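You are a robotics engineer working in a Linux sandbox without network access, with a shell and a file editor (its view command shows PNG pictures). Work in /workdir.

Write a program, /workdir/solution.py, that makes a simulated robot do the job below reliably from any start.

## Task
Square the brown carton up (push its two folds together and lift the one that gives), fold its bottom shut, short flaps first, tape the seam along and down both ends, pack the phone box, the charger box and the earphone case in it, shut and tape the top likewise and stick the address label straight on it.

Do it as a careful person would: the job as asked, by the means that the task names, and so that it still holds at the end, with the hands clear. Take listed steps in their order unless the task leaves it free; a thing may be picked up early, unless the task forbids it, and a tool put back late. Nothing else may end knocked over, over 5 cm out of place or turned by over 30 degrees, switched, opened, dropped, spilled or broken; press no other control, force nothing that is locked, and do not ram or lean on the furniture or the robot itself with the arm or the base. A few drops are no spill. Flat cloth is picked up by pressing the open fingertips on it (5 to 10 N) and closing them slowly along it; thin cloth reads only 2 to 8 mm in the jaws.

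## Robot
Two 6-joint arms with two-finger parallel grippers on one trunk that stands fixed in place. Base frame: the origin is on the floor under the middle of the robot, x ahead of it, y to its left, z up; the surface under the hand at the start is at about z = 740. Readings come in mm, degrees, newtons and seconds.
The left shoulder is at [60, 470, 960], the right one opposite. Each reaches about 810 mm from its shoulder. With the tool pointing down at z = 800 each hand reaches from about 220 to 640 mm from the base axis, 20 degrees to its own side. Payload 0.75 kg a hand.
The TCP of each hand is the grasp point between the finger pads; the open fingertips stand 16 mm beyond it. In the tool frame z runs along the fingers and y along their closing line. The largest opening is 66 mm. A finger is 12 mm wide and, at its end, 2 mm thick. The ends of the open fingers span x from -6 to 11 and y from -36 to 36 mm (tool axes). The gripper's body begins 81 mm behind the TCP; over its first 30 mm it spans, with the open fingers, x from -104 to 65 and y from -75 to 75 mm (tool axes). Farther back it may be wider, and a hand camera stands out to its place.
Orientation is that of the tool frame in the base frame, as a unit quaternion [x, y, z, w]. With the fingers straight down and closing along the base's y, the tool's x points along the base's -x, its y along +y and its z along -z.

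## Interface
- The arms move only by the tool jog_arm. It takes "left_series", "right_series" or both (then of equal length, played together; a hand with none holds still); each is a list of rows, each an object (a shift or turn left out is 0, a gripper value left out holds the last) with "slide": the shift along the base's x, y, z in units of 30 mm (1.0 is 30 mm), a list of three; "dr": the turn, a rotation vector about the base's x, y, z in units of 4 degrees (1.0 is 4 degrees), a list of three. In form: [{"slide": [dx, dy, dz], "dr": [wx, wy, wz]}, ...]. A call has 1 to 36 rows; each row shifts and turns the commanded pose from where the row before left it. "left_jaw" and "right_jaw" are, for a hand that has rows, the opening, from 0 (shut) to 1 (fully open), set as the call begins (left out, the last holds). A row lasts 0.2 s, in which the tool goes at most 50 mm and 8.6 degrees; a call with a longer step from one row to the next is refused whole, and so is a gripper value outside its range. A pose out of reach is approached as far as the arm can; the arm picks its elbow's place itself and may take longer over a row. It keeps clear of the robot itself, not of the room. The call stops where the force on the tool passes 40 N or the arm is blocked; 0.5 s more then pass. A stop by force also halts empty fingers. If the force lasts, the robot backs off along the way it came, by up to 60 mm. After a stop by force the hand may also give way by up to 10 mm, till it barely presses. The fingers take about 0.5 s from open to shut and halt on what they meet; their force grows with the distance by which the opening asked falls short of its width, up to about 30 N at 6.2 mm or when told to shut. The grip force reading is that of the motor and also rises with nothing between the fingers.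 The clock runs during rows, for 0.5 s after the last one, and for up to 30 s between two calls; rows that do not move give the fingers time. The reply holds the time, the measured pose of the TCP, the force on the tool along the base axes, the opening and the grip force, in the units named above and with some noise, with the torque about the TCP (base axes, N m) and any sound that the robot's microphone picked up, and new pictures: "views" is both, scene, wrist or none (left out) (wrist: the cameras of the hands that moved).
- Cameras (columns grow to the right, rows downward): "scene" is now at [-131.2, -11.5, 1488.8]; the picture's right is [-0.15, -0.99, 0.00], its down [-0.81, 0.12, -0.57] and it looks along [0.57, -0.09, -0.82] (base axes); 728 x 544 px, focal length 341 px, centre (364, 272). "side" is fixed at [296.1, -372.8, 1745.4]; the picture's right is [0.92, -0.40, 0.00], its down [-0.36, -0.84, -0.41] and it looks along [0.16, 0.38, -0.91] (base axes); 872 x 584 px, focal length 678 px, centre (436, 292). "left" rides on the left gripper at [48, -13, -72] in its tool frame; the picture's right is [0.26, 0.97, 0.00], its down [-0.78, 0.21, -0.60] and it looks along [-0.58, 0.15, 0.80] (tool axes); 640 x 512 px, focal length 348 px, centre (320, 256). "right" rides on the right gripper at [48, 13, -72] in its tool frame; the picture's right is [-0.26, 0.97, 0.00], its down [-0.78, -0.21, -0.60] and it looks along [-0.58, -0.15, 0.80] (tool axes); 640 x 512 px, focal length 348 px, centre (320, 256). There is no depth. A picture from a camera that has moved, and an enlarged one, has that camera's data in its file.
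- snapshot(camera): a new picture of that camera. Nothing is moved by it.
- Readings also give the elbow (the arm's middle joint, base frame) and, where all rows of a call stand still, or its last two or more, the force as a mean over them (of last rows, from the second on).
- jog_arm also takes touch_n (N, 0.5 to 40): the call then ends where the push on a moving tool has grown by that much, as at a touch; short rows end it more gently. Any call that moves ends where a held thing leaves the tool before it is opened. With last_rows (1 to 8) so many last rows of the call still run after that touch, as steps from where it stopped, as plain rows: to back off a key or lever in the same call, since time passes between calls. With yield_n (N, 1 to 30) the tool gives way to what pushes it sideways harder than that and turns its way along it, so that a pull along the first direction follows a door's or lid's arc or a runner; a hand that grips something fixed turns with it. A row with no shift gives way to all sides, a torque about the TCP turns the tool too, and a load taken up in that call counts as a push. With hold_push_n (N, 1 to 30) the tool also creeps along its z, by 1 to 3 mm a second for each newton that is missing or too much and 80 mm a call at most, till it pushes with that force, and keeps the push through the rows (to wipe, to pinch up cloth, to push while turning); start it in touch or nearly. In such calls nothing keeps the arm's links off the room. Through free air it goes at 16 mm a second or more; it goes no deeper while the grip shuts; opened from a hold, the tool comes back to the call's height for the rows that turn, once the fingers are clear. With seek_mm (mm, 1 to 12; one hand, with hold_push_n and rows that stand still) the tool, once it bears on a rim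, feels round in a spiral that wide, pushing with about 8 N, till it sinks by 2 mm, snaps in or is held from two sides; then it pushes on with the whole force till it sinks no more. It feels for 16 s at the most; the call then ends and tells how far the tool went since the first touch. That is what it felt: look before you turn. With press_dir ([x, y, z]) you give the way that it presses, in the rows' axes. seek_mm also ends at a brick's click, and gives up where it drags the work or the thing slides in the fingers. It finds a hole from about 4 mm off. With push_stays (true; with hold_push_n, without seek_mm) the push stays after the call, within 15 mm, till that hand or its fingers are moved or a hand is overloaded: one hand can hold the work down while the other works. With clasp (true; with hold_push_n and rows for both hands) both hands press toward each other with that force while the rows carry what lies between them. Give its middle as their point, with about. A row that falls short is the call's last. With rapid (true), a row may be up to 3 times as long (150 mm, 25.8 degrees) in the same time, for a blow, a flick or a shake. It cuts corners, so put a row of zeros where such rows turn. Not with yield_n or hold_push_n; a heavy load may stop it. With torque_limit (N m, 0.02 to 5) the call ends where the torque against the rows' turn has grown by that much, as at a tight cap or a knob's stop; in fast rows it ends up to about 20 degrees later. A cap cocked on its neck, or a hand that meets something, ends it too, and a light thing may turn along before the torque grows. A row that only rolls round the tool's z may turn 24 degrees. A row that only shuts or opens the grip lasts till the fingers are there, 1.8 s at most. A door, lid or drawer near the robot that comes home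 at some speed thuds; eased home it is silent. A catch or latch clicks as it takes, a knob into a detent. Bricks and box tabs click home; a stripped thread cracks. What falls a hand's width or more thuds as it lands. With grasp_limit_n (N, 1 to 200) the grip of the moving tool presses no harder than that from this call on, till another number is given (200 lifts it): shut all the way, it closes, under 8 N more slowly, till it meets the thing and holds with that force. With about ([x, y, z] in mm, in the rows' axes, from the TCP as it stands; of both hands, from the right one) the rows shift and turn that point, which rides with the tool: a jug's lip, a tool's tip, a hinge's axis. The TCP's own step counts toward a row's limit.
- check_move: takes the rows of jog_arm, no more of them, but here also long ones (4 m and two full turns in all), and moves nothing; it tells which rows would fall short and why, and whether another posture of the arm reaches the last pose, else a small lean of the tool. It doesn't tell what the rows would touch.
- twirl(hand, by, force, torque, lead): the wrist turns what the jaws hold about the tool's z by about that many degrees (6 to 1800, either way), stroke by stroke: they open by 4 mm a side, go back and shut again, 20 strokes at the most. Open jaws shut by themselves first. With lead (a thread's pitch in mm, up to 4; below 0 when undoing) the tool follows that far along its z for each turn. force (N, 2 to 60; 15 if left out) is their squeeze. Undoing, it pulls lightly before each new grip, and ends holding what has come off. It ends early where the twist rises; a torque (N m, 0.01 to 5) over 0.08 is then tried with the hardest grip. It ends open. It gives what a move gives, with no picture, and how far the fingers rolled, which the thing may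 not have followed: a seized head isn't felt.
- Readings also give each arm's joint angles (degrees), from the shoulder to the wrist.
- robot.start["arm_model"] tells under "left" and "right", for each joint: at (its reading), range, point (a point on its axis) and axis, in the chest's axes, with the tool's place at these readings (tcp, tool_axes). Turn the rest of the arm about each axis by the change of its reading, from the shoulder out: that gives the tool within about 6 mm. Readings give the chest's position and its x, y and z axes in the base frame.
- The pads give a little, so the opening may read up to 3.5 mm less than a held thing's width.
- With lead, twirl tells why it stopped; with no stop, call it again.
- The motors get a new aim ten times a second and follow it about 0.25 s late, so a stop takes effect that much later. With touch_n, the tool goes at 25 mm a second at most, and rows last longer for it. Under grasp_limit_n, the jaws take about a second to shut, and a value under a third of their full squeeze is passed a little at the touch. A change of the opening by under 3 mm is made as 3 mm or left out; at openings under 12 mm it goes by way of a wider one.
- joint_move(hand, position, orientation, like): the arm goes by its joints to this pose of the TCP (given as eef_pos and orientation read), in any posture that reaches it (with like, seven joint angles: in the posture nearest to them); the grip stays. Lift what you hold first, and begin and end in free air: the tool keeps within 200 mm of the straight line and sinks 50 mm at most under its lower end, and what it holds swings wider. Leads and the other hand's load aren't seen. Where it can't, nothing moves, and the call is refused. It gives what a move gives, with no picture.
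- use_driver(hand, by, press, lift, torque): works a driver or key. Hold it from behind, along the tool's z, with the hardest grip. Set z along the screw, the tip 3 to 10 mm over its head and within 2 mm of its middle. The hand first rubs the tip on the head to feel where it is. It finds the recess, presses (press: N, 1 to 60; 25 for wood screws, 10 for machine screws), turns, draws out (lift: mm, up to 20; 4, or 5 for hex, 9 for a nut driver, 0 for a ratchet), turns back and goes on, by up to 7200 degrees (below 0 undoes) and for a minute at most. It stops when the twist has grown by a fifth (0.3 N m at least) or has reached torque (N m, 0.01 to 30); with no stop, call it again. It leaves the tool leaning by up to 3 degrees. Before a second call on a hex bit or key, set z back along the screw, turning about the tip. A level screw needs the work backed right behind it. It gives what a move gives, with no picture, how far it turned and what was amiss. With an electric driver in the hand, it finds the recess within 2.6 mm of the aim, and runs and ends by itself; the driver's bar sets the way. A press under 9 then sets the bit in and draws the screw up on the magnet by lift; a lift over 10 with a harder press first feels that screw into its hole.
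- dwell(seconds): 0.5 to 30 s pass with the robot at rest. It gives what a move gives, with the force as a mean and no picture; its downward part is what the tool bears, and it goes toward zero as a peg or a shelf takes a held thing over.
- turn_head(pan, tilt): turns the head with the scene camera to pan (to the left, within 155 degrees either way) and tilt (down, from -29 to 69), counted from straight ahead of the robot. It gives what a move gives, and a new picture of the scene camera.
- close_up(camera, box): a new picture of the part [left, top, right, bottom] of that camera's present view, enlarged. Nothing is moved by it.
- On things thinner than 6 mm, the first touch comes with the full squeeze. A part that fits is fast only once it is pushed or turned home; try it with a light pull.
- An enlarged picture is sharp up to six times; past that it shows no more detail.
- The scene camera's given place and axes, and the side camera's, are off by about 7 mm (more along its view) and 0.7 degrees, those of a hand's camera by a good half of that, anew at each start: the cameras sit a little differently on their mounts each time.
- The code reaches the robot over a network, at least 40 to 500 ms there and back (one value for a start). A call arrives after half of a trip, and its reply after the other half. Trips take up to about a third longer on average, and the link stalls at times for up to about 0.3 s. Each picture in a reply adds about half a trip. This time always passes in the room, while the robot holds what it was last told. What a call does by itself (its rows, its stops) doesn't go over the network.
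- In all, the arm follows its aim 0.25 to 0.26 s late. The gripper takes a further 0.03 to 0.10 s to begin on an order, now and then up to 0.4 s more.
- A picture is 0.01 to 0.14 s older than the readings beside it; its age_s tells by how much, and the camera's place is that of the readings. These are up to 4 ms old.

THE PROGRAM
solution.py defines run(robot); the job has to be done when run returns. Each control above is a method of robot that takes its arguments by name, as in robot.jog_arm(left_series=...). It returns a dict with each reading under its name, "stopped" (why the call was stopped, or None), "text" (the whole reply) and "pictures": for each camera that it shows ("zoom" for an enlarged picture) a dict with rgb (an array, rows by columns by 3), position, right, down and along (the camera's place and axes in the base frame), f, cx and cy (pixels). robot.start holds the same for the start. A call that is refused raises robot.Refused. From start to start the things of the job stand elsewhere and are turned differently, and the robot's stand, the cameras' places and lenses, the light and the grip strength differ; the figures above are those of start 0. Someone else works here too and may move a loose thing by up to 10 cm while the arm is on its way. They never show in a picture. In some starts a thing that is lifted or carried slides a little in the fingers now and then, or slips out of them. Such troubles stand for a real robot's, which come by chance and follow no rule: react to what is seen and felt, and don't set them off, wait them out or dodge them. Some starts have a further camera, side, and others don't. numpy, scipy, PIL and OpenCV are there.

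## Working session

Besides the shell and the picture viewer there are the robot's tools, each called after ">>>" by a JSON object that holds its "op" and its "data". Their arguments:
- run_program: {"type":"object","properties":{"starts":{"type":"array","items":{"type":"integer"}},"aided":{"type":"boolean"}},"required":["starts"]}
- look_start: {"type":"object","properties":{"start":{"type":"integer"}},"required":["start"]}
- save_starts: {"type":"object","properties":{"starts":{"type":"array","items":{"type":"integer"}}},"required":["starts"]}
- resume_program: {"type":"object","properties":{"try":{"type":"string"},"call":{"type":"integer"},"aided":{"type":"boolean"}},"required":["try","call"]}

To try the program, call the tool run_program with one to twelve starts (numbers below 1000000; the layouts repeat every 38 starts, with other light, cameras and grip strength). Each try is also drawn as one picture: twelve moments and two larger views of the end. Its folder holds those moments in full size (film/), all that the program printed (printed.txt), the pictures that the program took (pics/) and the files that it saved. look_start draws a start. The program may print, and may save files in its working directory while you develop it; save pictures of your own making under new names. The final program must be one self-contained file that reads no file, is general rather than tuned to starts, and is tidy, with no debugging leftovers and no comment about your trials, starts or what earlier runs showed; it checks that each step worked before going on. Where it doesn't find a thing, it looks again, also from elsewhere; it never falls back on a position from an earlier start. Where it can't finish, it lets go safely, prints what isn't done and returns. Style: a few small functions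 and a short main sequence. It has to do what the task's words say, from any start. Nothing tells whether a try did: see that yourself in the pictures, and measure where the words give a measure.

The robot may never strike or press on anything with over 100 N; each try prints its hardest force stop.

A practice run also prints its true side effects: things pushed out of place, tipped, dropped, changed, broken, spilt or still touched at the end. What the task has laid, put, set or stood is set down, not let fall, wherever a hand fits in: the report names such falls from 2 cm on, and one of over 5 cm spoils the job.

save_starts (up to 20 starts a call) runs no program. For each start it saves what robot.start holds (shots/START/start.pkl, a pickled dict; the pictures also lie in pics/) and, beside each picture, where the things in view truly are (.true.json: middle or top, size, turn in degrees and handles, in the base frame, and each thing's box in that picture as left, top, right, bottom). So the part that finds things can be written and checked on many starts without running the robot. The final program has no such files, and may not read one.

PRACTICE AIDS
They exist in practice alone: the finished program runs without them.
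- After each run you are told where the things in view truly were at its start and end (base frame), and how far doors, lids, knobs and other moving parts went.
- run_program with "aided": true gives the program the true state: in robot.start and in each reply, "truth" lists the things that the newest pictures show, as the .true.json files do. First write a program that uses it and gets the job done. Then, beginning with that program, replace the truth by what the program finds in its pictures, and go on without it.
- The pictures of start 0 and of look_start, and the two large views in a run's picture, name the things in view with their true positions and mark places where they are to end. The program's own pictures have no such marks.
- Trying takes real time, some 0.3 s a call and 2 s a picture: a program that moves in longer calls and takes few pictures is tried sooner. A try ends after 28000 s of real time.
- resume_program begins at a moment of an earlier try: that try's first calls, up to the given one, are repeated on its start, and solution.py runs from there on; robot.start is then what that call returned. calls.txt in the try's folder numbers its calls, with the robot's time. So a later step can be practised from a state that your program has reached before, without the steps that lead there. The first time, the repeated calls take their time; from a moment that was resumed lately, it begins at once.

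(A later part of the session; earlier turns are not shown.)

```bash
cd /workdir; cat src/tape.py src/label.py
```

```text
# ---------------------------------------------------------------- taping

GUN_WEIGHT, ROLLER, LEG = 5.0, 12.0, 52.0
GUN_GRIP, GUN_TAIL, GUN_LEAN = GUN_HANDLE + 48 * X, GUN_HANDLE - 24 * X, 41
GUN_BALLS = [(vec(-8, 8, 0), 32), (GUN_HUB, 60)]
END_WALL = LONG / 2 + CARD + ROLLER
TAPE_MARK = 0.14        # by how much the colour of tape differs from the card's at least


def raised_gun(gun, angle):
    """The gun with its handle raised by angle and swung round, and its roller drawn in along the table."""
    R = turn(Z, 0.3 * angle) @ gun.R @ turn(Y, angle)
    return Pose(gun.p + (0.3 * Y - 1.6 * gun.R[:, 0]) * angle + Z * (8 * sin(angle) + GUN_HEIGHT * (cos(angle) - 1)), R)


def on_handle(gun, lean, flip=1, roll=0):
    """The fingertips round the gun's handle, with the hand tipped back by lean."""
    R = gun.R @ turn(X, roll) @ frame(X * sin(lean) - Z * cos(lean), y=-Y * flip)
    return Pose(gun.p + gun.R @ (GUN_GRIP - 3 * Z) + R @ FINGERTIPS.p, R)


def backed_off(pose, distance):
    return shifted(pose, -distance * pose.R[:, 2])


def first_clear(rig, paths, others=()):
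    """The first of some paths that the right hand can come in to and follow, clear of the wall and others; None if there is none."""
    def clear(pose):
        return rig.right.reaches(pose) and rig.right.clearance(pose, [rig.scene.wall, *others], 60) > 5

    return next((path for path in paths if all(map(clear, [backed_off(path[0], 75), backed_off(path[0], 40), *path]))), None)


def gun_lift(rig, gun):
    """The fingertips' path from round the handle of the lying gun till it stands steeply, if the arm has one.

    Held out flat, the gun would droop in the jaws; this way it turns in them only till the hand's angle suits the stroke.
    """
    return first_clear(rig, ([on_handle(raised_gun(gun, angle), min(lean + angle, GUN_LEAN), roll=roll) for angle in range(0, 71, 10)]
                             for roll, lean in product((0, 4), (30, 26, 22, 34))))


def grip_gun(rig, pose):
    """Shuts the right hand on the handle of the lying gun; tells whether it has it."""
    hand = rig.right
    rig.swing({hand: shifted(backed_off(pose, 75), 15 * Y)}, jaws={hand: 60})
    rig.reach({hand: backed_off(pose, 40)})
    rig.reach({hand: pose}, speed=15)
    rig.grip(hand, 0); rig.show('gripped',hand)
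    if abs(hand.width - 21) < 6:
        rig.scene.gun = None
        return True
    let_go_of_gun(rig, rig.scene.gun)
    return False


def let_go_of_gun(rig, gun):
    hand, rig.scene.gun = rig.right, gun
    hand.release()
    rig.grip(hand, 60)
    rig.move({hand: backed_off(hand.target, 75)})


def slide_gun(rig, goals):
    """Slides the lying gun along the table by its handle, to the first of some goals that it can; tells whether there was one."""
    def handle(gun):
        return Pose(gun.p + gun.R @ GUN_GRIP, turn(Z, yaw_of(gun.R[:, 0])))

    for goal in goals:
        stops = [blend(handle(rig.scene.gun), handle(goal), part) for part in np.linspace(0, 1, 7)]
        stops = [Pose(p - R @ GUN_GRIP, R) for p, R, _ in stops]
        paths = ([on_handle(stop, lean, flip) for stop in stops] for flip in (-1, 1) for lean in (10, 25, 40, -10, -25))
        if path := first_clear(rig, paths, [rig.scene.carton]):
            if grip_gun(rig, path[0]):
                rig.move({rig.right: path + [shifted(path[-1], ZERO, unit(path[-1].p - path[-2].p))]}, speed=10); hsee(rig,'slid')
                let_go_of_gun(rig, goal)
            return True
    return False


def roomier(gun, home):
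    """Ways for a gun that has fallen awkwardly to lie nearer to its home and more as it did, the nearest first."""
    here, there = (pose.p + pose.R @ GUN_GRIP for pose in (gun, home))
    twist = wrap(yaw_of(home.R[:, 0]) - yaw_of(gun.R[:, 0]))
    return [lying_gun(GUN_GRIP, *(here + (there + 70 * Y - here) * part)[:2], yaw_of(gun.R[:, 0]) + twist * turned, gun.R[2, 2] < 0)
            for turned, part in product((1, 0.6, 0.3, 0), (1, 0.5))]


def handier(rig, gun):
    """The ways for the gun to lie from which the hand can well lift it, the nearest first."""
    def shifted_round(back, aside, twist):
        return Pose(gun.p + vec(-back, aside, 0), turn(Z, twist) @ gun.R)

    for option in sorted(product((0, 40, 80, 120), (0, 20, 40, 60, 80), range(0, 50, 4)), key=vec(1, 1, 2).dot):
        if all(gun_lift(rig, shifted_round(*option + error)) for error in (ZERO, vec(-10, 0, -5), vec(0, -8, 2))):
            yield shifted_round(*option)


def take_gun(rig):
    """Picks the tape gun up; gives how it lay, and the path along which it was raised."""
    hand, scene = rig.right, rig.scene
    for _ in range(6):
        hub = scene.gun.p + scene.gun.R @ GUN_HUB
        ahead = turn(Z, 28) @ -hand.homeward(hub)
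        rig.swing({hand: hand.raised(Pose(hub + 28 * ahead, leaning(-ahead, 28, x=ahead)), 160)}, jaws={hand: 66})
        if confirm(rig, hand, 'tape gun', hub, scene.gun.R[:, 0]):
            gun, path = scene.gun, gun_lift(rig, scene.gun)
            scene.gun_home = scene.gun_home or gun
            if not path:
                slide_gun(rig, handier(rig, gun))
            elif grip_gun(rig, path[0]):
                rig.move({hand: path[:3]}, speed=10, grasp_limit_n=16)
                rig.move({hand: path[3:]}, speed=10, jaws={hand: 0}, grasp_limit_n=200)
                hand.hold(shifted(raised_gun(gun, 70), -hand.lag()), GUN_WEIGHT, GUN_BALLS)
                return gun, path
        find(rig, 'tape gun', hub)
    raise Trouble('the tape gun cannot be picked up')


def carrying(low, high):
    """The gun's path between standing on the table and hanging beside the carton, on which it stays too steep to droop."""
    sweep = (yaw_of(high.R[:, 2]) - yaw_of(low.R[:, 2])) % 360
    turned = high._replace(R=turn(Z, -sweep) @ high.R)
    return [Pose(at_height(low.p + (high.p - low.p) * part ** 1.5, ramp(part, 0, low.p[2], 0.1, low.p[2] + 35, 0.7, high.p[2])),
                 turn(Z, sweep * part) @ blend(low, turned, part).R) for part in np.linspace(0, 1, 11)]


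def return_gun(rig, gun, path, high):
    hand = rig.right
    rig.move({hand: carrying(shifted(hand.holding_at(path[-1]), 5 * Z), high)[::-1]})
    hand.release()
    rig.move({hand: path[::-1]}, speed=10, rest=2)
    let_go_of_gun(rig, gun)


def hoisting(gun, flip, lean, drag):
    """The fingertips' path from round the tail of the lying gun till it stands on its roller, pivoting in the jaws."""
    def fingertips(angle):
        R = leaning(-along, lean * max(0, 1 - angle / 88), y=cross(Z, along) * flip)
        edge = tail + along * (length - drag * min(1, angle / 32))
        return Pose(edge + turn(cross(Z, along), angle) @ (24 * Z - length * along) + R @ FINGERTIPS.p, R)

    along, tail, length = level(yaw_of(gun.R[:, 0])), at_height(gun.p + gun.R @ GUN_TAIL, TABLE), ROLLER - GUN_TAIL[0]
    return [fingertips(angle) for angle in range(0, 97, 8)]


def plan_hoist(rig, guns, flip):
    """The first of some ways to lie from which the gun can be hoisted, and the path; None if there is none."""
    others = [rig.scene.carton, *rig.scene.feeder, *rig.scene.goods.values()]
    for gun in guns:
        paths = (hoisting(gun, flip, lean, drag) for drag in range(0, 241, 40) for lean in (25, 10, 38, -5, -20, -35))
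        if path := first_clear(rig, (path for path in paths if gap(Thing(path[-1].p, X, (140, 140)), others) > 0), others):
            return gun, path
    return None


def hoist_gun(rig, home):
    """Lets the gun hang from its tail, and lays it down again near its home, the right side up; tells whether there was a way."""
    hand, gun, handle = rig.right, rig.scene.gun, home.p + home.R @ GUN_HANDLE
    goals = [lying_gun(GUN_HANDLE, handle[0] - back, handle[1] + 30, yaw_of(home.R[:, 0]) + twist) for back in (0, 60) for twist in (0, 20, 40)]
    plans = ((plan_hoist(rig, [gun], flip), plan_hoist(rig, goals, flip * round(gun.R[2, 2]))) for flip in (1, -1))
    for (_, up), (goal, down) in islice(filter(all, plans), 1):
        if grip_gun(rig, up[0]):
            hand.hold(hand.pose, GUN_WEIGHT, [(190 * Z, 60)])
            rig.move({hand: up + [shifted(up[-1], 25 * Z)]}, speed=12); hsee(rig,'up')
            rig.swing({hand: shifted(down[-1], 25 * Z)}); hsee(rig,'over')
            rig.move({hand: down[::-1]}, speed=12, rest=2); hsee(rig,'down')
            let_go_of_gun(rig, goal)
        return True
    return False


def bring_gun_home(rig):
    """Sees to it that the gun, if it was taken, lies as it did."""
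    for _ in range(8):
        home = rig.scene.gun_home
        if not home:
            return
        gun = find_fallen_gun(rig)
        turned = norm(turn_between(gun.R, home.R))
        if norm(gun.p + gun.R @ GUN_HUB - home.p - home.R @ GUN_HUB) < 20 and turned < 10:
            rig.scene.gun_home = None
        elif not (turned < 60 and slide_gun(rig, [home]) or hoist_gun(rig, home) or slide_gun(rig, roomier(gun, home))):
            break
    raise Trouble('the tape gun cannot be laid back')


def slipped(gun, values):
    """The held gun's pose after it has turned about the place where it is gripped, and slid."""
    R = gun.R @ rotation(values[:3])
    return Pose(gun.p + gun.R @ (GUN_GRIP + values[3:]) - R @ GUN_GRIP, R)


def match_gun(views, gun):
    """How far the gun has turned and slid from this pose; its roll, which shows best, is matched first."""
    def model(values, eye):
        return gun_at(slipped(gun, values), eye)

    def with_roll_in_place(droop):
        values = np.r_[droop * Y, ZERO]
        scores = agreement(views, model, values, 4, slides @ gun.R.T)
        return Match(values + np.r_[ZERO, slides[scores.argmax()]], scores.max())

    slides = np.array(list(product(steps(16, 4), steps(12, 4), steps(12, 4))))
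    guesses = sorted(map(with_roll_in_place, range(-18, 25, 3)), key=lambda guess: -guess.score)
    return max((refine(views, model, guess.values, vec(2, 5, 2, 6, 4, 4)) for guess in guesses[:4]), key=lambda match: match.score)


def sight_gun(rig):
    """Looks how the gun sits in the hand: it droops as it is lifted, and may slide."""
    hand = rig.right
    for _ in range(3):
        views = [look_at(rig, rig.head, hand.pose.p + hand.pose.R @ GUN_HUB, 200), look(rig, rig.left.camera)]
        match = match_gun(views, hand.pose)
        if match.score > SURE['held gun']:
            hand.hold(slipped(hand.pose, match.values), GUN_WEIGHT, GUN_BALLS)
            return
    raise Trouble('the tape gun has slipped in the hand')


def beside_seam(box):
    """The left hand's shut fingers on the far long flap, clear of the gun."""
    far = cross(box.along, Z)
    toward = unit(far + 0.7 * box.along)
    return Pose(box.top + far * 52 + box.along * 20 + 6 * Z, leaning(toward, 45, x=toward))


class Stroke:
    """The roller's run over a carton: up one end wall, along the seam and down the other."""

    def __init__(self, rig, box, press):
        self.rig, self.press, self.aside, self.stop = rig, press, 0.0, None
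        self.axes = np.c_[box.along, cross(Z, box.along), Z]
        self.origin = box.top + Z * CARD / 2

    def pose(self, along, up, tilt, ahead=0.0, down=0.0):
        """The roller this far along the seam and above the shut flaps, the handle tilted forward, pressing."""
        R = self.axes @ frame(Y, x=-Z * cos(tilt) - X * sin(tilt))
        return Pose(self.origin + self.axes @ vec(along, self.aside, up), R, self.axes @ vec(ahead, 0, -down))

    def place(self):
        """Where the roller is: along the seam, across it and above the flaps."""
        return (self.rig.right.pose.p - self.origin) @ self.axes

    def go(self, *stops):
        """Moves through some stops; tells what was heard."""
        self.rig.heard.clear()
        self.stop = stops[-1]
        self.rig.move({self.rig.right: [self.pose(*stop) for stop in stops]}, speed=10); gsee(self.rig,np.round(stops[-1]),self.rig.scene.box)
        return self.rig.heard

    def roll(self, along):
        """Rolls on along the top; the roller runs where it points, so it is steered back to the seam."""
        self.aside = float(np.clip(self.aside - 0.7 * self.place()[1], -18, 18))
        self.go((along, ROLLER, ramp(along, -95, -25, -50, 0, 20, 15, 100, 42), 1, self.press))

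    def lay(self, *places):
        for along in places:
            self.origin = self.origin + Z * 0.8 * (self.place()[2] - ROLLER)
            self.roll(along)

    def climb(self):
        """Lays the first leg, rolls over the edge and lays half of the seam."""
        press = 0.85 * self.press
        self.go((-150, 15, -24), (-END_WALL - 27, -LEG, -40), (-END_WALL - 15, -LEG, -46))
        self.rig.settle(self.rig.right)
        self.go((-END_WALL, -LEG, -46), (-END_WALL, -LEG, -46, press))
        self.origin = self.origin + self.axes[:, 0] * (self.place()[0] + END_WALL)
        self.go((-END_WALL, -25, -44, press), (-END_WALL, -8, -35, press))
        wall = self.place()[0]
        for up in range(-2, 26, 3):
            self.go((-END_WALL, up, -35, ramp(up, -2, press, 4, 5)))
            if self.place()[0] > wall + 9:
                break
        self.lay(*(along for along in (-95, -70, -45, -15) if along > self.place()[0]))

    def finish(self):
        """Rolls on till the roller drops over the far edge, lays the second leg and cuts the tape."""
        press = 0.85 * self.press
        self.lay(15, 45, 72, 95)
        for along in range(101, 170, 6):
            self.roll(along)
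            if self.place()[2] < ROLLER - 7:
                break
        self.aside = 0.0
        self.go((END_WALL + 5, -4, 48, 0, 1), (END_WALL + 3, -18, 53))
        self.go((END_WALL, -18, 53, -press, 1))
        wall = self.place()[0]
        self.go((wall, -LEG, 53, -press))
        for tilt in range(46, 28, -4):
            if 'snap' in self.go((wall, -LEG, tilt, -press)):
                break

    def leave(self):
        """Takes the roller off the carton and up."""
        if self.stop:
            (along, _, up), tilt = self.place(), self.stop[2]
            out = math.copysign(1, along)
            if up < 0:
                self.go((along + 10 * out, up, tilt), (along + 26 * out, up, 32 * out), (along + 24 * out, 0, 30 * out))
            self.go((along, 42, 0.45 * tilt))


def tape_seam(rig, press):
    """Tapes the seam that the left hand holds shut, and lays the gun back."""
    (left, right), box = rig.arms, rig.scene.box
    stroke = Stroke(rig, box, press)
    gun, path = take_gun(rig)
    beside = stroke.pose(-150, 36, -12)
    try:
        rig.move({right: carrying(right.target, beside)})
        sight_gun(rig)
        stroke.climb()
        press_on(rig, beside_seam(box), 0)
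        stroke.finish()
    finally:
        if right.load:
            stroke.leave()
            rig.move({left: shifted(left.target, 80 * Z)})
            rig.retire(left)
            return_gun(rig, gun, path, beside)


def tape_marks(view, points, across):
    """By how much the colour just beside each of the points differs from that of the card farther out, on both sides."""
    rows = np.array([[point + across * aside for aside in (-13, 13, -36, 36)] for point in points])
    shades = cv2.GaussianBlur(np.log(view.rgb + np.float32(12)), (0, 0), 2)
    shades = cv2.remap(shades, np.float32(view.pixels(rows)), None, cv2.INTER_LINEAR)
    return np.linalg.norm(shades[:, :2] - shades[:, 2:], axis=-1).min(1) * view.shows(rows).all(1)


def is_taped(rig):
    """Looks whether tape lies along the shut seam and down both ends; glare may hide it from one side."""
    box = find_box(rig, rig.scene.box._replace(flaps=SHUT, taped=True))
    seam, across = [box.top + box.along * x for x in steps(100, 13)], cross(Z, box.along)
    on_seam, on_ends = tape_marks(look_at(rig, rig.head, box.top, 150), seam, across), np.zeros((2, 3))
    for arm, on_end in zip(rig.arms, on_ends):
        end = box.top + box.along * arm.side * (LONG / 2 + CARD)
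        for swing, height in ((0, 110), (25, 170)):
            if min(on_end) < TAPE_MARK:
                out = turn(Z, swing) @ unit(box.along * arm.side + arm.homeward(end))
                rig.swing({arm: arm.camera.aiming(end + out * 170 + height * Z, end - 25 * Z)}, jaws={arm: 66})
                view = look(rig, arm.camera)
                on_seam = np.maximum(on_seam, tape_marks(view, seam, across))
                on_end[:] = np.maximum(on_end, tape_marks(view, [end - Z * depth for depth in (14, 23, 32)], across))
        rig.retire(arm)
    pr('   tape',on_seam.min()*100,on_ends*100)
    return min(on_seam.min(), on_ends.min()) > TAPE_MARK


def seal(rig, fold):
    """Shuts the upper flaps, which fold gets ready, and tapes them."""
    def shut_by():
        return min(rig.scene.box.flaps[1::2])

    presses = [12, 11, 9]
    while shut_by() < 76 or not is_taped(rig):
        if not presses:
            raise Trouble('the tape does not stick')
        if rig.scene.box.taped:
            find_box(rig, rig.scene.box._replace(taped=False), *SIDES)
        if shut_by() < 45:
            fold(rig)
        elif shut_by() < 76:
            push_long_flaps(rig, *rig.arms)
        hold_shut(rig)
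        tape_seam(rig, presses.pop())
        bring_gun_home(rig)
# ---------------------------------------------------------------- label

PINCHED = SIZES['label'][0] / 2 - 14        # how far from its middle the fingertips take the label
# The left hand on the label's free end: which way up it is, how far it is swung round in the label's plane, and its slope.
Pinch = namedtuple('Pinch', 'roll swing slope')


def on_label(pinch, point, along, slope):
    """The fingertips at a point of the label, whose end they hold bent up by slope."""
    across = cross(Z, along)
    return Pose(point, turn(across, slope) @ turn(Z, pinch.swing) @ frame(along, x=across * pinch.roll))


def peeling(pinch, label):
    """The left hand's poses before the label's free end, round it, and having drawn the label off."""
    at = on_label(pinch, label.centre + Z * label.size[2] - label.along * PINCHED, label.along, pinch.slope)
    return shifted(at, -26 * label.along), at, shifted(at, -30 * label.along + 40 * Z), shifted(at, -35 * label.along + 120 * Z)


def label_place(box):
    return box.top + Z * CARD / 2 + cross(Z, box.along) * 28


def laying(pinch, box, height=0.0, back=0.0):
    slope = math.degrees(math.asin(min(0.7, 0.42 / cos(pinch.swing))))
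    return on_label(pinch, label_place(box) + box.along * (PINCHED + back) + Z * height, -box.along, slope)


def choose_pinch(rig):
    """The flattest way to take the label that keeps the hand off the carton and serves to lay it, too."""
    hand, scene = rig.left, rig.scene
    options = map(Pinch._make, product((1, -1), range(-60, 31, 10), range(20, 61, 5)))
    for pinch in sorted(options, key=lambda pinch: pinch.slope + 0.4 * abs(pinch.swing)):
        poses = peeling(pinch, scene.label)
        if (all(map(hand.reaches, (*poses, laying(pinch, scene.box), laying(pinch, scene.box, 100, 60))))
                and min(hand.clearance(pose, [scene.carton], 36) for pose in poses) > 12):
            return pinch
    raise Trouble('the label is out of reach')


def take_label(rig):
    hand = rig.left
    for _ in range(4):
        label, pinch = rig.scene.label, choose_pinch(rig); 'DRY' in globals() or print(pinch)
        rig.swing({hand: hand.raised(peeling(pinch, label)[0], 80)}, jaws={hand: 50})
        if confirm(rig, hand, 'label', label.centre, label.along):
            before, at, *off = peeling(pinch, rig.scene.label)
            rig.reach({hand: before}, jaws={hand: 36})
            rig.reach({hand: at}, speed=10); lsee(rig,'at')
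            rig.grip(hand, 0)
            rig.move({hand: off[0]}, speed=6); lsee(rig,'pull')
            rig.move({hand: off[1]}, speed=10); lsee(rig,'off')
            return pinch
        find(rig, 'label', label.centre)
    raise Trouble('the label cannot be picked up')


def dab(rig, box, places):
    """Presses the label on with the right hand's fingertips, at these places along it."""
    def pose(along, height=0.0, force=0.0):
        return Pose(label_place(box) + box.along * along + Z * (height + 2), leaning(-box.along, 25, x=-box.along), -force * Z)

    for along in places:
        if norm(rig.right.target.p - pose(along).p) > 60:
            rig.swing({rig.right: pose(along, 60)}, jaws={rig.right: 36})
        rig.reach({rig.right: pose(along, 12)}, speed=15)
        rig.move({rig.right: [pose(along, 0, 2), pose(along, 0, 7), pose(along, 0, 7), pose(along), pose(along, 12)]}, speed=8)


def lay_label(rig, pinch):
    """Lets the label's hanging end down on the carton, and presses it on from there."""
    left, box = rig.left, rig.scene.box
    rig.swing({left: laying(pinch, box, 110)})
    rig.reach({left: laying(pinch, box, 75)}); lsee(rig,'over')
    rig.move({left: [laying(pinch, box, *stop) for stop in ((50, 10), (30, 4), (10, 1))]}, speed=8); lsee(rig,'10')
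    dab(rig, box, (-49, -35, -21, -7)); lsee(rig,'dabbed')
    rig.move({left: laying(pinch, box, 16, 1)}, jaws={left: 14}, rest=3)
    rig.move({left: laying(pinch, box, 18, 45)}, speed=6); lsee(rig,'out')
    rig.move({left: laying(pinch, box, 100, 60)})
    dab(rig, box, (7, 21, 35, 49)); lsee(rig,'done')


def label_on(rig, box):
    """Looks whether the label lies straight on the carton."""
    def model(values, eye):
        return block(vec(*values[:2], box.top[2] + CARD / 2), (*SIZES['label'][:2], 0), turn(Z, values[2]), 5)

    guess = vec(*label_place(box)[:2], yaw_of(box.along))
    values = make_sure(rig, 'label', box.top, 160, lambda views: locate(views, model, [guess], (30, 30), 25, 4)); pr('label',values-guess)
    return abs(wrap(values[2] - guess[2])) < 6


def stick_label(rig):
    find(rig, 'label', rig.scene.label.centre)
    lay_label(rig, take_label(rig))
    if not label_on(rig, find_box(rig, rig.scene.box)):
        raise Trouble('the label is not straight')
```

```bash
cd /workdir && ls runs/139_start24 runs/139_start24/film | head -60 | tr '\n' ' '; grep -h "tape \|tape$" runs/139_start*/log.txt | grep -v "==\|confirm" | head -20
```

```text
runs/139_start24: calls.txt film film.png log.txt pics printed.txt rec.pkl solution.py state.pkl v059_cphon.pkl v063_cphon.pkl v082_cearp.pkl v087_cearp.pkl v137_tube.pkl v151_box.pkl v162_box.pkl v172_box.pkl v186_box.pkl v198_box.pkl v210_box.pkl v221_box.pkl v229_box.pkl v231_ctape.pkl v246_gun.pkl v290_fallen.pkl v291_box.pkl v292_tape.pkl v294_tape.pkl v297_tape.pkl v310_box.pkl v322_box.pkl v345_box.pkl v347_cphon.pkl v350_cphon.pkl v360_box.pkl v370_box.pkl v371_in.pkl v373_cchar.pkl v376_cchar.pkl v386_box.pkl v396_box.pkl v397_in.pkl v399_cearp.pkl v403_cearp.pkl v412_box.pkl v422_box.pkl v423_in.pkl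 v432_box.pkl v441_box.pkl v457_box.pkl v473_box.pkl v486_box.pkl v497_box.pkl v508_box.pkl v510_ctape.pkl v525_gun.pkl v571_fallen.pkl v572_box.pkl v573_tape.pkl 56 find tape gun [-9 1 -1] 52 1
   tape 54 [[75 70 65] [37 36 33]]
   tape 57 [[70 65 64] [34 33 33]]
   tape 30 [[78 72 72] [45 49 47]]
   tape 39 [[66 68 67] [40 42 41]]
56 find tape gun [-6 -4 0] 44 1
267 find tape gun [-7 -3 -1] 48 1
   tape 57 [[68 66 62] [46 48 52]]
558 find tape gun [-7 -4 -1] 52 1
   tape 58 [[58 54 50] [43 43 37]]
56 find tape gun [21 1 1] 50 1
202 find tape gun [21 1 1] 55 1
   tape 54 [[71 65 62] [39 33 34]]
537 find tape gun [20 1 1] 55 1
   tape 55 [[63 59 57] [33 31 29]]
   tape 55 [[68 63 62] [47 51 50]]
   tape 63 [[59 56 56] [50 48 42]]
55 find tape gun [2 -5 0] 54 1
   tape 51 [[67 65 63] [61 63 67]]
   tape 43 [[64 61 50] [60 57 57]]
```

View /workdir/runs/139_start24/film.png

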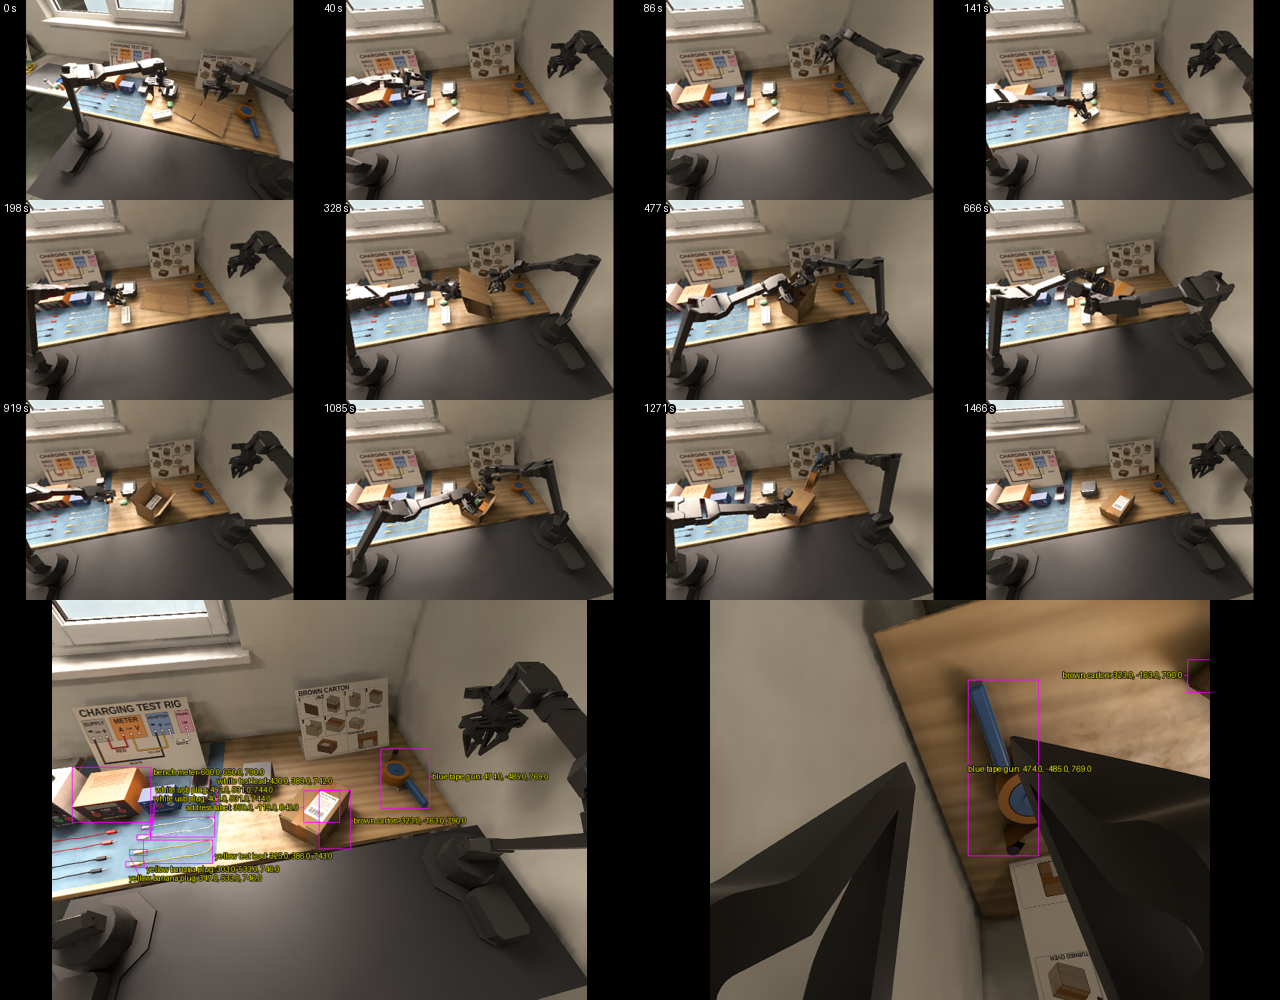

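```bash
cd /workdir; ls runs/139_start24/pics | wc -l; ls runs/139_start24/pics | grep png | tail -22 | tr '\n' ' '
```

```text
192
459_zoom.png 469_zoom.png 470_zoom.png 479_zoom.png 489_zoom.png 506_zoom.png 522_zoom.png 536_zoom.png 547_zoom.png 559_zoom.png 561_right.png 575_zoom.png 576_left.png 624_zoom.png 625_zoom.png 626_zoom.png 628_left.png 631_right.png 633_zoom.png 635_left.png 677_zoom.png 678_zoom.png 
```

```bash
cd /workdir && cat src/sight.py
```

```text
# ---------------------------------------------------------------- cameras

# The right hand's camera in its tool frame, and a block round one finger.
HAND_CAMERA = Pose(vec(48, 13, -72), frame(vec(-0.58, -0.15, 0.8), x=vec(-0.26, 0.97, 0)))
FINGER = np.array([(x * way, y, z) for way in (1, -1) for x, y, z in
                   ((8, -2, 18), (8, 5, 18), (16, 14, -8), (26, 42, -45), (26, -2, -45), (26, -2, -75), (26, 42, -75))], float)
DIRECTIONS = np.arange(0, 180, 15)
# A picture with the camera that took it, the readings of the camera's arm, and the limbs of the others.
Shot = namedtuple('Shot', 'camera picture joints width limbs')


class Camera:
    """The head's camera or a hand's, and by how much it is off from where it is said to be."""

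    def __init__(self, name, arm=None):
        self.name, self.arm = name, arm
        self.spread = vec(4, 4, 4, 0.4, 0.4, 0.4, 1.5, 0.5, 0.5, 3, 3, 3) if arm else vec(10, 10, 10, 0.7, 0.7, 0.7)
        self.errors = 0 * self.spread       # shift and turn on the mount, then the offsets of the arm's joints
        self.whole = None

    def shot(self, rig, picture):
        readings = (self.arm.joints - self.arm.offsets, self.arm.width) if self.arm else (None, None)
        return Shot(self, picture, *readings, [limb for arm in rig.arms if arm is not self.arm for limb in arm.limbs()])

    def pose(self, shot, errors):
        """Where the camera truly was for a shot."""
        p, R = vec(*shot.picture['position']), frame(shot.picture['along'], x=shot.picture['right'])
        if not self.arm:
            return Pose(p + errors[:3], rotation(errors[3:]) @ R)
        read, true = self.arm.tcp(shot.joints), self.arm.tcp(shot.joints + errors[6:])
        return Pose(true.p + true.R @ (read.R.T @ (p - read.p) + errors[:3]), true.R @ rotation(errors[3:6]) @ read.R.T @ R)

    def aiming(self, place, point, roll=0.0):
        """The fingertips' pose that has this hand's camera at place, looking at point."""
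        mirror = self.arm.mirror
        mount = mirror @ HAND_CAMERA.R @ np.diag([mirror[1, 1], 1, 1])
        R = frame(point - place, y=Z) @ turn(Z, roll) @ mount.T
        return Pose(place + R @ (FINGERTIPS.p - mirror @ HAND_CAMERA.p), R)


class View:
    """A picture, placed in the room."""

    def __init__(self, shot):
        self.shot, self.rgb, self.f = shot, shot.picture['rgb'], shot.picture['f']
        self.centre = vec(shot.picture['cx'], shot.picture['cy']) - 0.5
        self.p, self.R, _ = shot.camera.pose(shot, shot.camera.errors)
        self.blurred = {}

    def without(self, thing):
        """The same view, with what a thing covers left out."""
        corners = np.array(list(product((-0.5, 0.5), (-0.5, 0.5), (0, 1)))) * thing.size
        corners = thing.centre + corners @ np.array([thing.along, cross(Z, thing.along), Z])
        return View(self.shot._replace(limbs=self.shot.limbs + [(corners, np.ones(8))]))

    def pixels(self, points):
        local = (points - self.p) @ self.R
        return local[..., :2] / np.maximum(local[..., 2:], 1) * self.f + self.centre

    def rays(self, pixels):
        """Unit directions, in the camera's axes, through these pixels."""
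        rays = np.c_[(pixels - self.centre) / self.f, np.ones(len(pixels))]
        return rays / np.linalg.norm(rays, axis=1, keepdims=True)

    @cached_property
    def free(self):
        """Where the robot is not in the picture."""
        free, arm = np.ones(self.rgb.shape[:2], np.uint8), self.shot.camera.arm
        hulls = [(middles + compass(10)[:, None] @ frame(middles[0] - self.p, x=self.R[:, 0]).T * radii[:, None]).reshape(-1, 3)
                 for middles, radii in self.shot.limbs]
        for side in (1, -1) if arm else ():
            p, R, _ = arm.tcp(self.shot.joints + arm.offsets)
            hulls.append(p + ((FINGER + Y * self.shot.width / 2) * (1, side, 1)) @ R.T)
        for corners in hulls:
            if ((corners - self.p) @ self.R[:, 2]).mean() > 0:
                cv2.fillConvexPoly(free, cv2.convexHull(np.int32(np.clip(self.pixels(corners), -2e4, 2e4))), 0)
        return free

    @cached_property
    def features(self):
        """Rays through marked spots, and what these spots look like."""
        grey = np.log(cv2.cvtColor(self.rgb, cv2.COLOR_RGB2GRAY) + np.float32(12))
        even = np.uint8(np.clip(128 + 110 * (grey - cv2.GaussianBlur(grey, (0, 0), 25)), 0, 255))
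        spots, looks = cv2.SIFT_create(1200, contrastThreshold=0.02, enable_precise_upscale=True,
                                       ).detectAndCompute(even, cv2.erode(self.free, np.ones((9, 9))))
        if len(spots) < 10:
            return np.zeros((0, 3)), np.zeros((0, 128))
        return self.rays(np.array([spot.pt for spot in spots])), np.sqrt(looks / looks.sum(1, keepdims=True))

    @cached_property
    def ridges(self):
        """For each of the directions, how clearly an edge runs that way through each pixel: from 0 to 1."""
        image = cv2.GaussianBlur(np.float32(self.rgb), (0, 0), 0.9)
        dx, dy = cv2.Sobel(image, -1, 1, 0), cv2.Sobel(image, -1, 0, 1)
        slopes = (cv2.filter2D(dy * cos(angle) - dx * sin(angle), -1, streak(angle, 5)) for angle in DIRECTIONS)
        strengths = np.array([cv2.transform(slope * slope, np.ones((1, 3))) for slope in slopes])
        usual = np.exp(cv2.GaussianBlur(np.log(strengths.mean(0) + 4), (0, 0), 14))
        crests = [strength >= cv2.dilate(strength, np.uint8(streak(angle + 90, 1) > 0.1)) for strength, angle in zip(strengths, DIRECTIONS)]
        return (crests & (strengths > 0.6 * strengths.max(0))) * self.free * strengths / (strengths + 7 * usual)

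    def nearness(self, reach):
        """The ridges, spread over about this many pixels, less what is found by chance."""
        reach = max(1, round(reach))
        if reach not in self.blurred:
            disc = cv2.getStructuringElement(cv2.MORPH_ELLIPSE, (reach // 2 * 2 + 1,) * 2)
            maps = [cv2.GaussianBlur(cv2.dilate(cv2.blur(ridge, (3, 3)) * 3 if reach > 2 else ridge, disc), (0, 0), reach / 2.5) for ridge in self.ridges]
            self.blurred[reach] = np.pad([near - cv2.blur(near, (8 * reach + 1,) * 2) for near in maps], ((0, 0), (1, 1), (1, 1))).astype(np.float16)
        return self.blurred[reach]

    def trace(self, points, ways):
        """The pixels of points on edges, and the unit directions in which these edges run there."""
        pixels = self.pixels(points)
        ways = self.pixels(points + ways) - pixels
        return pixels, ways / (np.linalg.norm(ways, axis=-1, keepdims=True) + 1e-9)

    def sample(self, maps, pixels, ways):
        """The values of a padded stack of maps, one for each direction."""
        which = np.rint(np.arctan2(ways[..., 1], ways[..., 0]) / math.pi * len(DIRECTIONS)).astype(int) % len(DIRECTIONS)
        column, row = (np.clip(pixels[..., i] + 1.5, 0, maps.shape[2 - i] - 1).astype(int) for i in (0, 1))
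        return maps[which, row, column].astype(np.float32)

    def shows(self, points):
        pixels = np.rint(np.clip(self.pixels(points), -1, self.rgb.shape[1::-1])).astype(int) + 1
        return np.pad(self.free, 1)[pixels[..., 1], pixels[..., 0]] > 0


def streak(angle, reach):
    """A kernel that averages along a line."""
    x, y = np.meshgrid(*[np.arange(-reach, reach + 1)] * 2)
    kernel = np.maximum(0, 1 - np.abs(y * cos(angle) - x * sin(angle))) * (np.hypot(x, y) < reach + 0.5)
    return np.float32(kernel / kernel.sum())


def look(rig, camera):
    """All that a camera sees."""
    camera.whole = camera.shot(rig, rig.call('snapshot', camera=camera.name)['pictures'][camera.name])
    return View(camera.whole)


def look_at(rig, camera, point, radius):
    """What a camera sees within about this radius of a point, enlarged."""
    whole = View(camera.whole) if camera.whole and not camera.arm else look(rig, camera)
    size = vec(*whole.rgb.shape[1::-1])
    half = np.clip(radius * whole.f / norm(point - whole.p) / size[0], 1 / 12, 1 / 2) * size
    if half[0] > 0.4 * size[0] and camera.arm:
        return whole
    middle = np.clip(whole.pixels(point), half, size - half)
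    box = [int(round(value)) for value in (*(middle - half), *(middle + half))]
    return View(camera.shot(rig, rig.call('close_up', camera=camera.name, box=box)['pictures']['zoom']))


# ---------------------------------------------------------------- calibration

def matches(a, b):
    """Pairs of rays with which two views see the same spots."""
    (rays_a, looks_a), (rays_b, looks_b) = a.features, b.features
    if not len(rays_a) or not len(rays_b) or norm(a.p - b.p) < 20:
        return np.zeros((0, 6))
    alike = looks_a @ looks_b.T
    partner, (second, best) = alike.argmax(1), np.partition(alike, -2, axis=1)[:, -2:].T
    sure = (alike.argmax(0)[partner] == np.arange(len(partner))) & (1 - best < 0.64 * (1 - second))
    pairs = np.c_[rays_a[sure], rays_b[partner[sure]]]
    pairs = pairs[np.abs(miss(b.p - a.p, pairs[:, :3] @ a.R.T, pairs[:, 3:] @ b.R.T)) < 12]
    if len(pairs) < 14:
        return pairs[:0]
    agree = cv2.findEssentialMat(pairs[:, :2] / pairs[:, 2:3], pairs[:, 3:5] / pairs[:, 5:], np.eye(3), cv2.RANSAC, 0.999, 0.003)[1]
    agree = np.zeros(len(pairs), bool) if agree is None else agree.ravel() > 0
    return pairs[agree] if agree.sum() > max(12, 0.4 * len(pairs)) else pairs[:0]


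def miss(baseline, rays_a, rays_b):
    """By how many degrees pairs of rays from two places fail to meet."""
    scale = np.sqrt((np.cross(baseline, rays_a) ** 2 + np.cross(baseline, rays_b) ** 2).sum(-1) + 1e-6)
    return np.degrees((baseline * np.cross(rays_a, rays_b)).sum(-1) / scale)


def fit(residuals, start, spread, scales):
    """Robust least squares, less tolerant with each scale, for values that lie within about spread of start.

    Gives the values, and how uncertain they still are.
    """
    values = start
    for scale in scales:
        now = residuals(values)
        slopes = np.array([residuals(values + step) - now for step in np.diag(spread * 1e-3)]) * 1e3
        weighted = slopes / (1 + (now / scale) ** 2) ** 2 / scale ** 2
        covariance = np.linalg.inv(weighted @ slopes.T + np.eye(len(start)))
        values = values - spread * (covariance @ (weighted @ now + (values - start) / spread))
    return values, spread * np.sqrt(np.diag(covariance))


def fit_cameras(cameras, views):
    """Finds the errors of cameras and joints that make the views agree; tells how uncertain the wrists still are, in degrees."""
    found = [(i, j, matches(views[i], views[j])[:120]) for i, j in combinations(range(len(views)), 2)]
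    first, second = np.repeat([(i, j) for i, j, _ in found], [len(pairs) for _, _, pairs in found], axis=0).T
    pairs = np.vstack([pairs for _, _, pairs in found])
    spread = np.concatenate([camera.spread for camera in cameras])

    def errors_in(values):
        return dict(zip(cameras, np.split(values, np.cumsum([len(camera.spread) for camera in cameras]))))

    def misses(values):
        errors = errors_in(values)
        poses = [view.shot.camera.pose(view.shot, errors[view.shot.camera]) for view in views]
        p, R = np.array([pose.p for pose in poses]), np.array([pose.R for pose in poses])
        return miss(p[second] - p[first], np.einsum('nij,nj->ni', R[first], pairs[:, :3]), np.einsum('nij,nj->ni', R[second], pairs[:, 3:]))

    values, doubt = fit(misses, 0 * spread, spread, (5, 4, 2, 1, 0.5, 0.3, 0.2, 0.15, 0.15))
    for camera, errors in errors_in(values).items():
        camera.errors = errors
        if camera.arm:
            camera.arm.set_offsets(errors[6:])
    return max(doubts[9:11].max() for camera, doubts in errors_in(doubt).items() if camera.arm)


def calibration_poses(arm):
    """Varied poses, high over the table, from which a hand's camera sees the printed things at the back."""
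    draw = np.random.default_rng(0).uniform
    while True:
        place = vec(draw(250, 520), 140 * arm.side - 110 + draw(-190, 190), draw(940, 1120))
        point = vec(draw(520, 700), 110 * arm.side - 70 + draw(-200, 200), 800)
        pose = arm.camera.aiming(place, point, draw(-150, 150))
        q = arm.posture(pose)
        if (q is not None and q[2] > 55 and q[4] > 22 and np.abs(q[[3, 5]]).max() < 135 and pose.p[0] < 520
                and arm.clearance(pose, [Thing(TABLE * Z, X, (2000, 2000, 100))], 66) > 45):
            yield pose


def calibrate(rig):
    """Learns from pictures how far the joints' readings and the cameras' places are off."""
    rig.retire()
    rig.head.whole = rig.head.shot(rig, rig.call('turn_head', pan=-11, tilt=52)['pictures']['scene'])
    views = [look_at(rig, rig.head, point, 290) for point in (vec(680, -260, 830), vec(640, 200, 810), vec(420, 60, TABLE))]
    poses = {arm: calibration_poses(arm) for arm in rig.arms}
    for count in (10, 8):
        for arm in rig.arms:
            for pose in sorted(islice(poses[arm], count), key=lambda pose: arm.solve(pose)[5]):
                rig.swing({arm: pose})
                views.append(look(rig, arm.camera))
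            rig.retire(arm)
        doubt = fit_cameras([rig.head, rig.left.camera, rig.right.camera], views)
        if doubt < 0.15:
            return
    raise Trouble('the cameras show too little to calibrate the arms')


def views_of(rig, point, radius):
    """Ever more views of a place: the head's with the free hands out of the way, a wider one, then these hands' own, too."""
    rig.retire()
    yield [look_at(rig, rig.head, point, radius)]
    views = [look_at(rig, rig.head, point, 1.3 * radius)]
    yield views
    for arm in sorted((arm for arm in rig.arms if not arm.busy), key=lambda arm: -arm.side * point[1]):
        place = point + arm.homeward(point) * max(170, norm(arm.mirror @ SHOULDER - point) - 470)
        rig.swing({arm: arm.camera.aiming(at_height(place, 1120), point)}, jaws={arm: 66})
        views = views + [look(rig, arm.camera)]
        rig.retire(arm)
        yield from (views, views[-1:])
```

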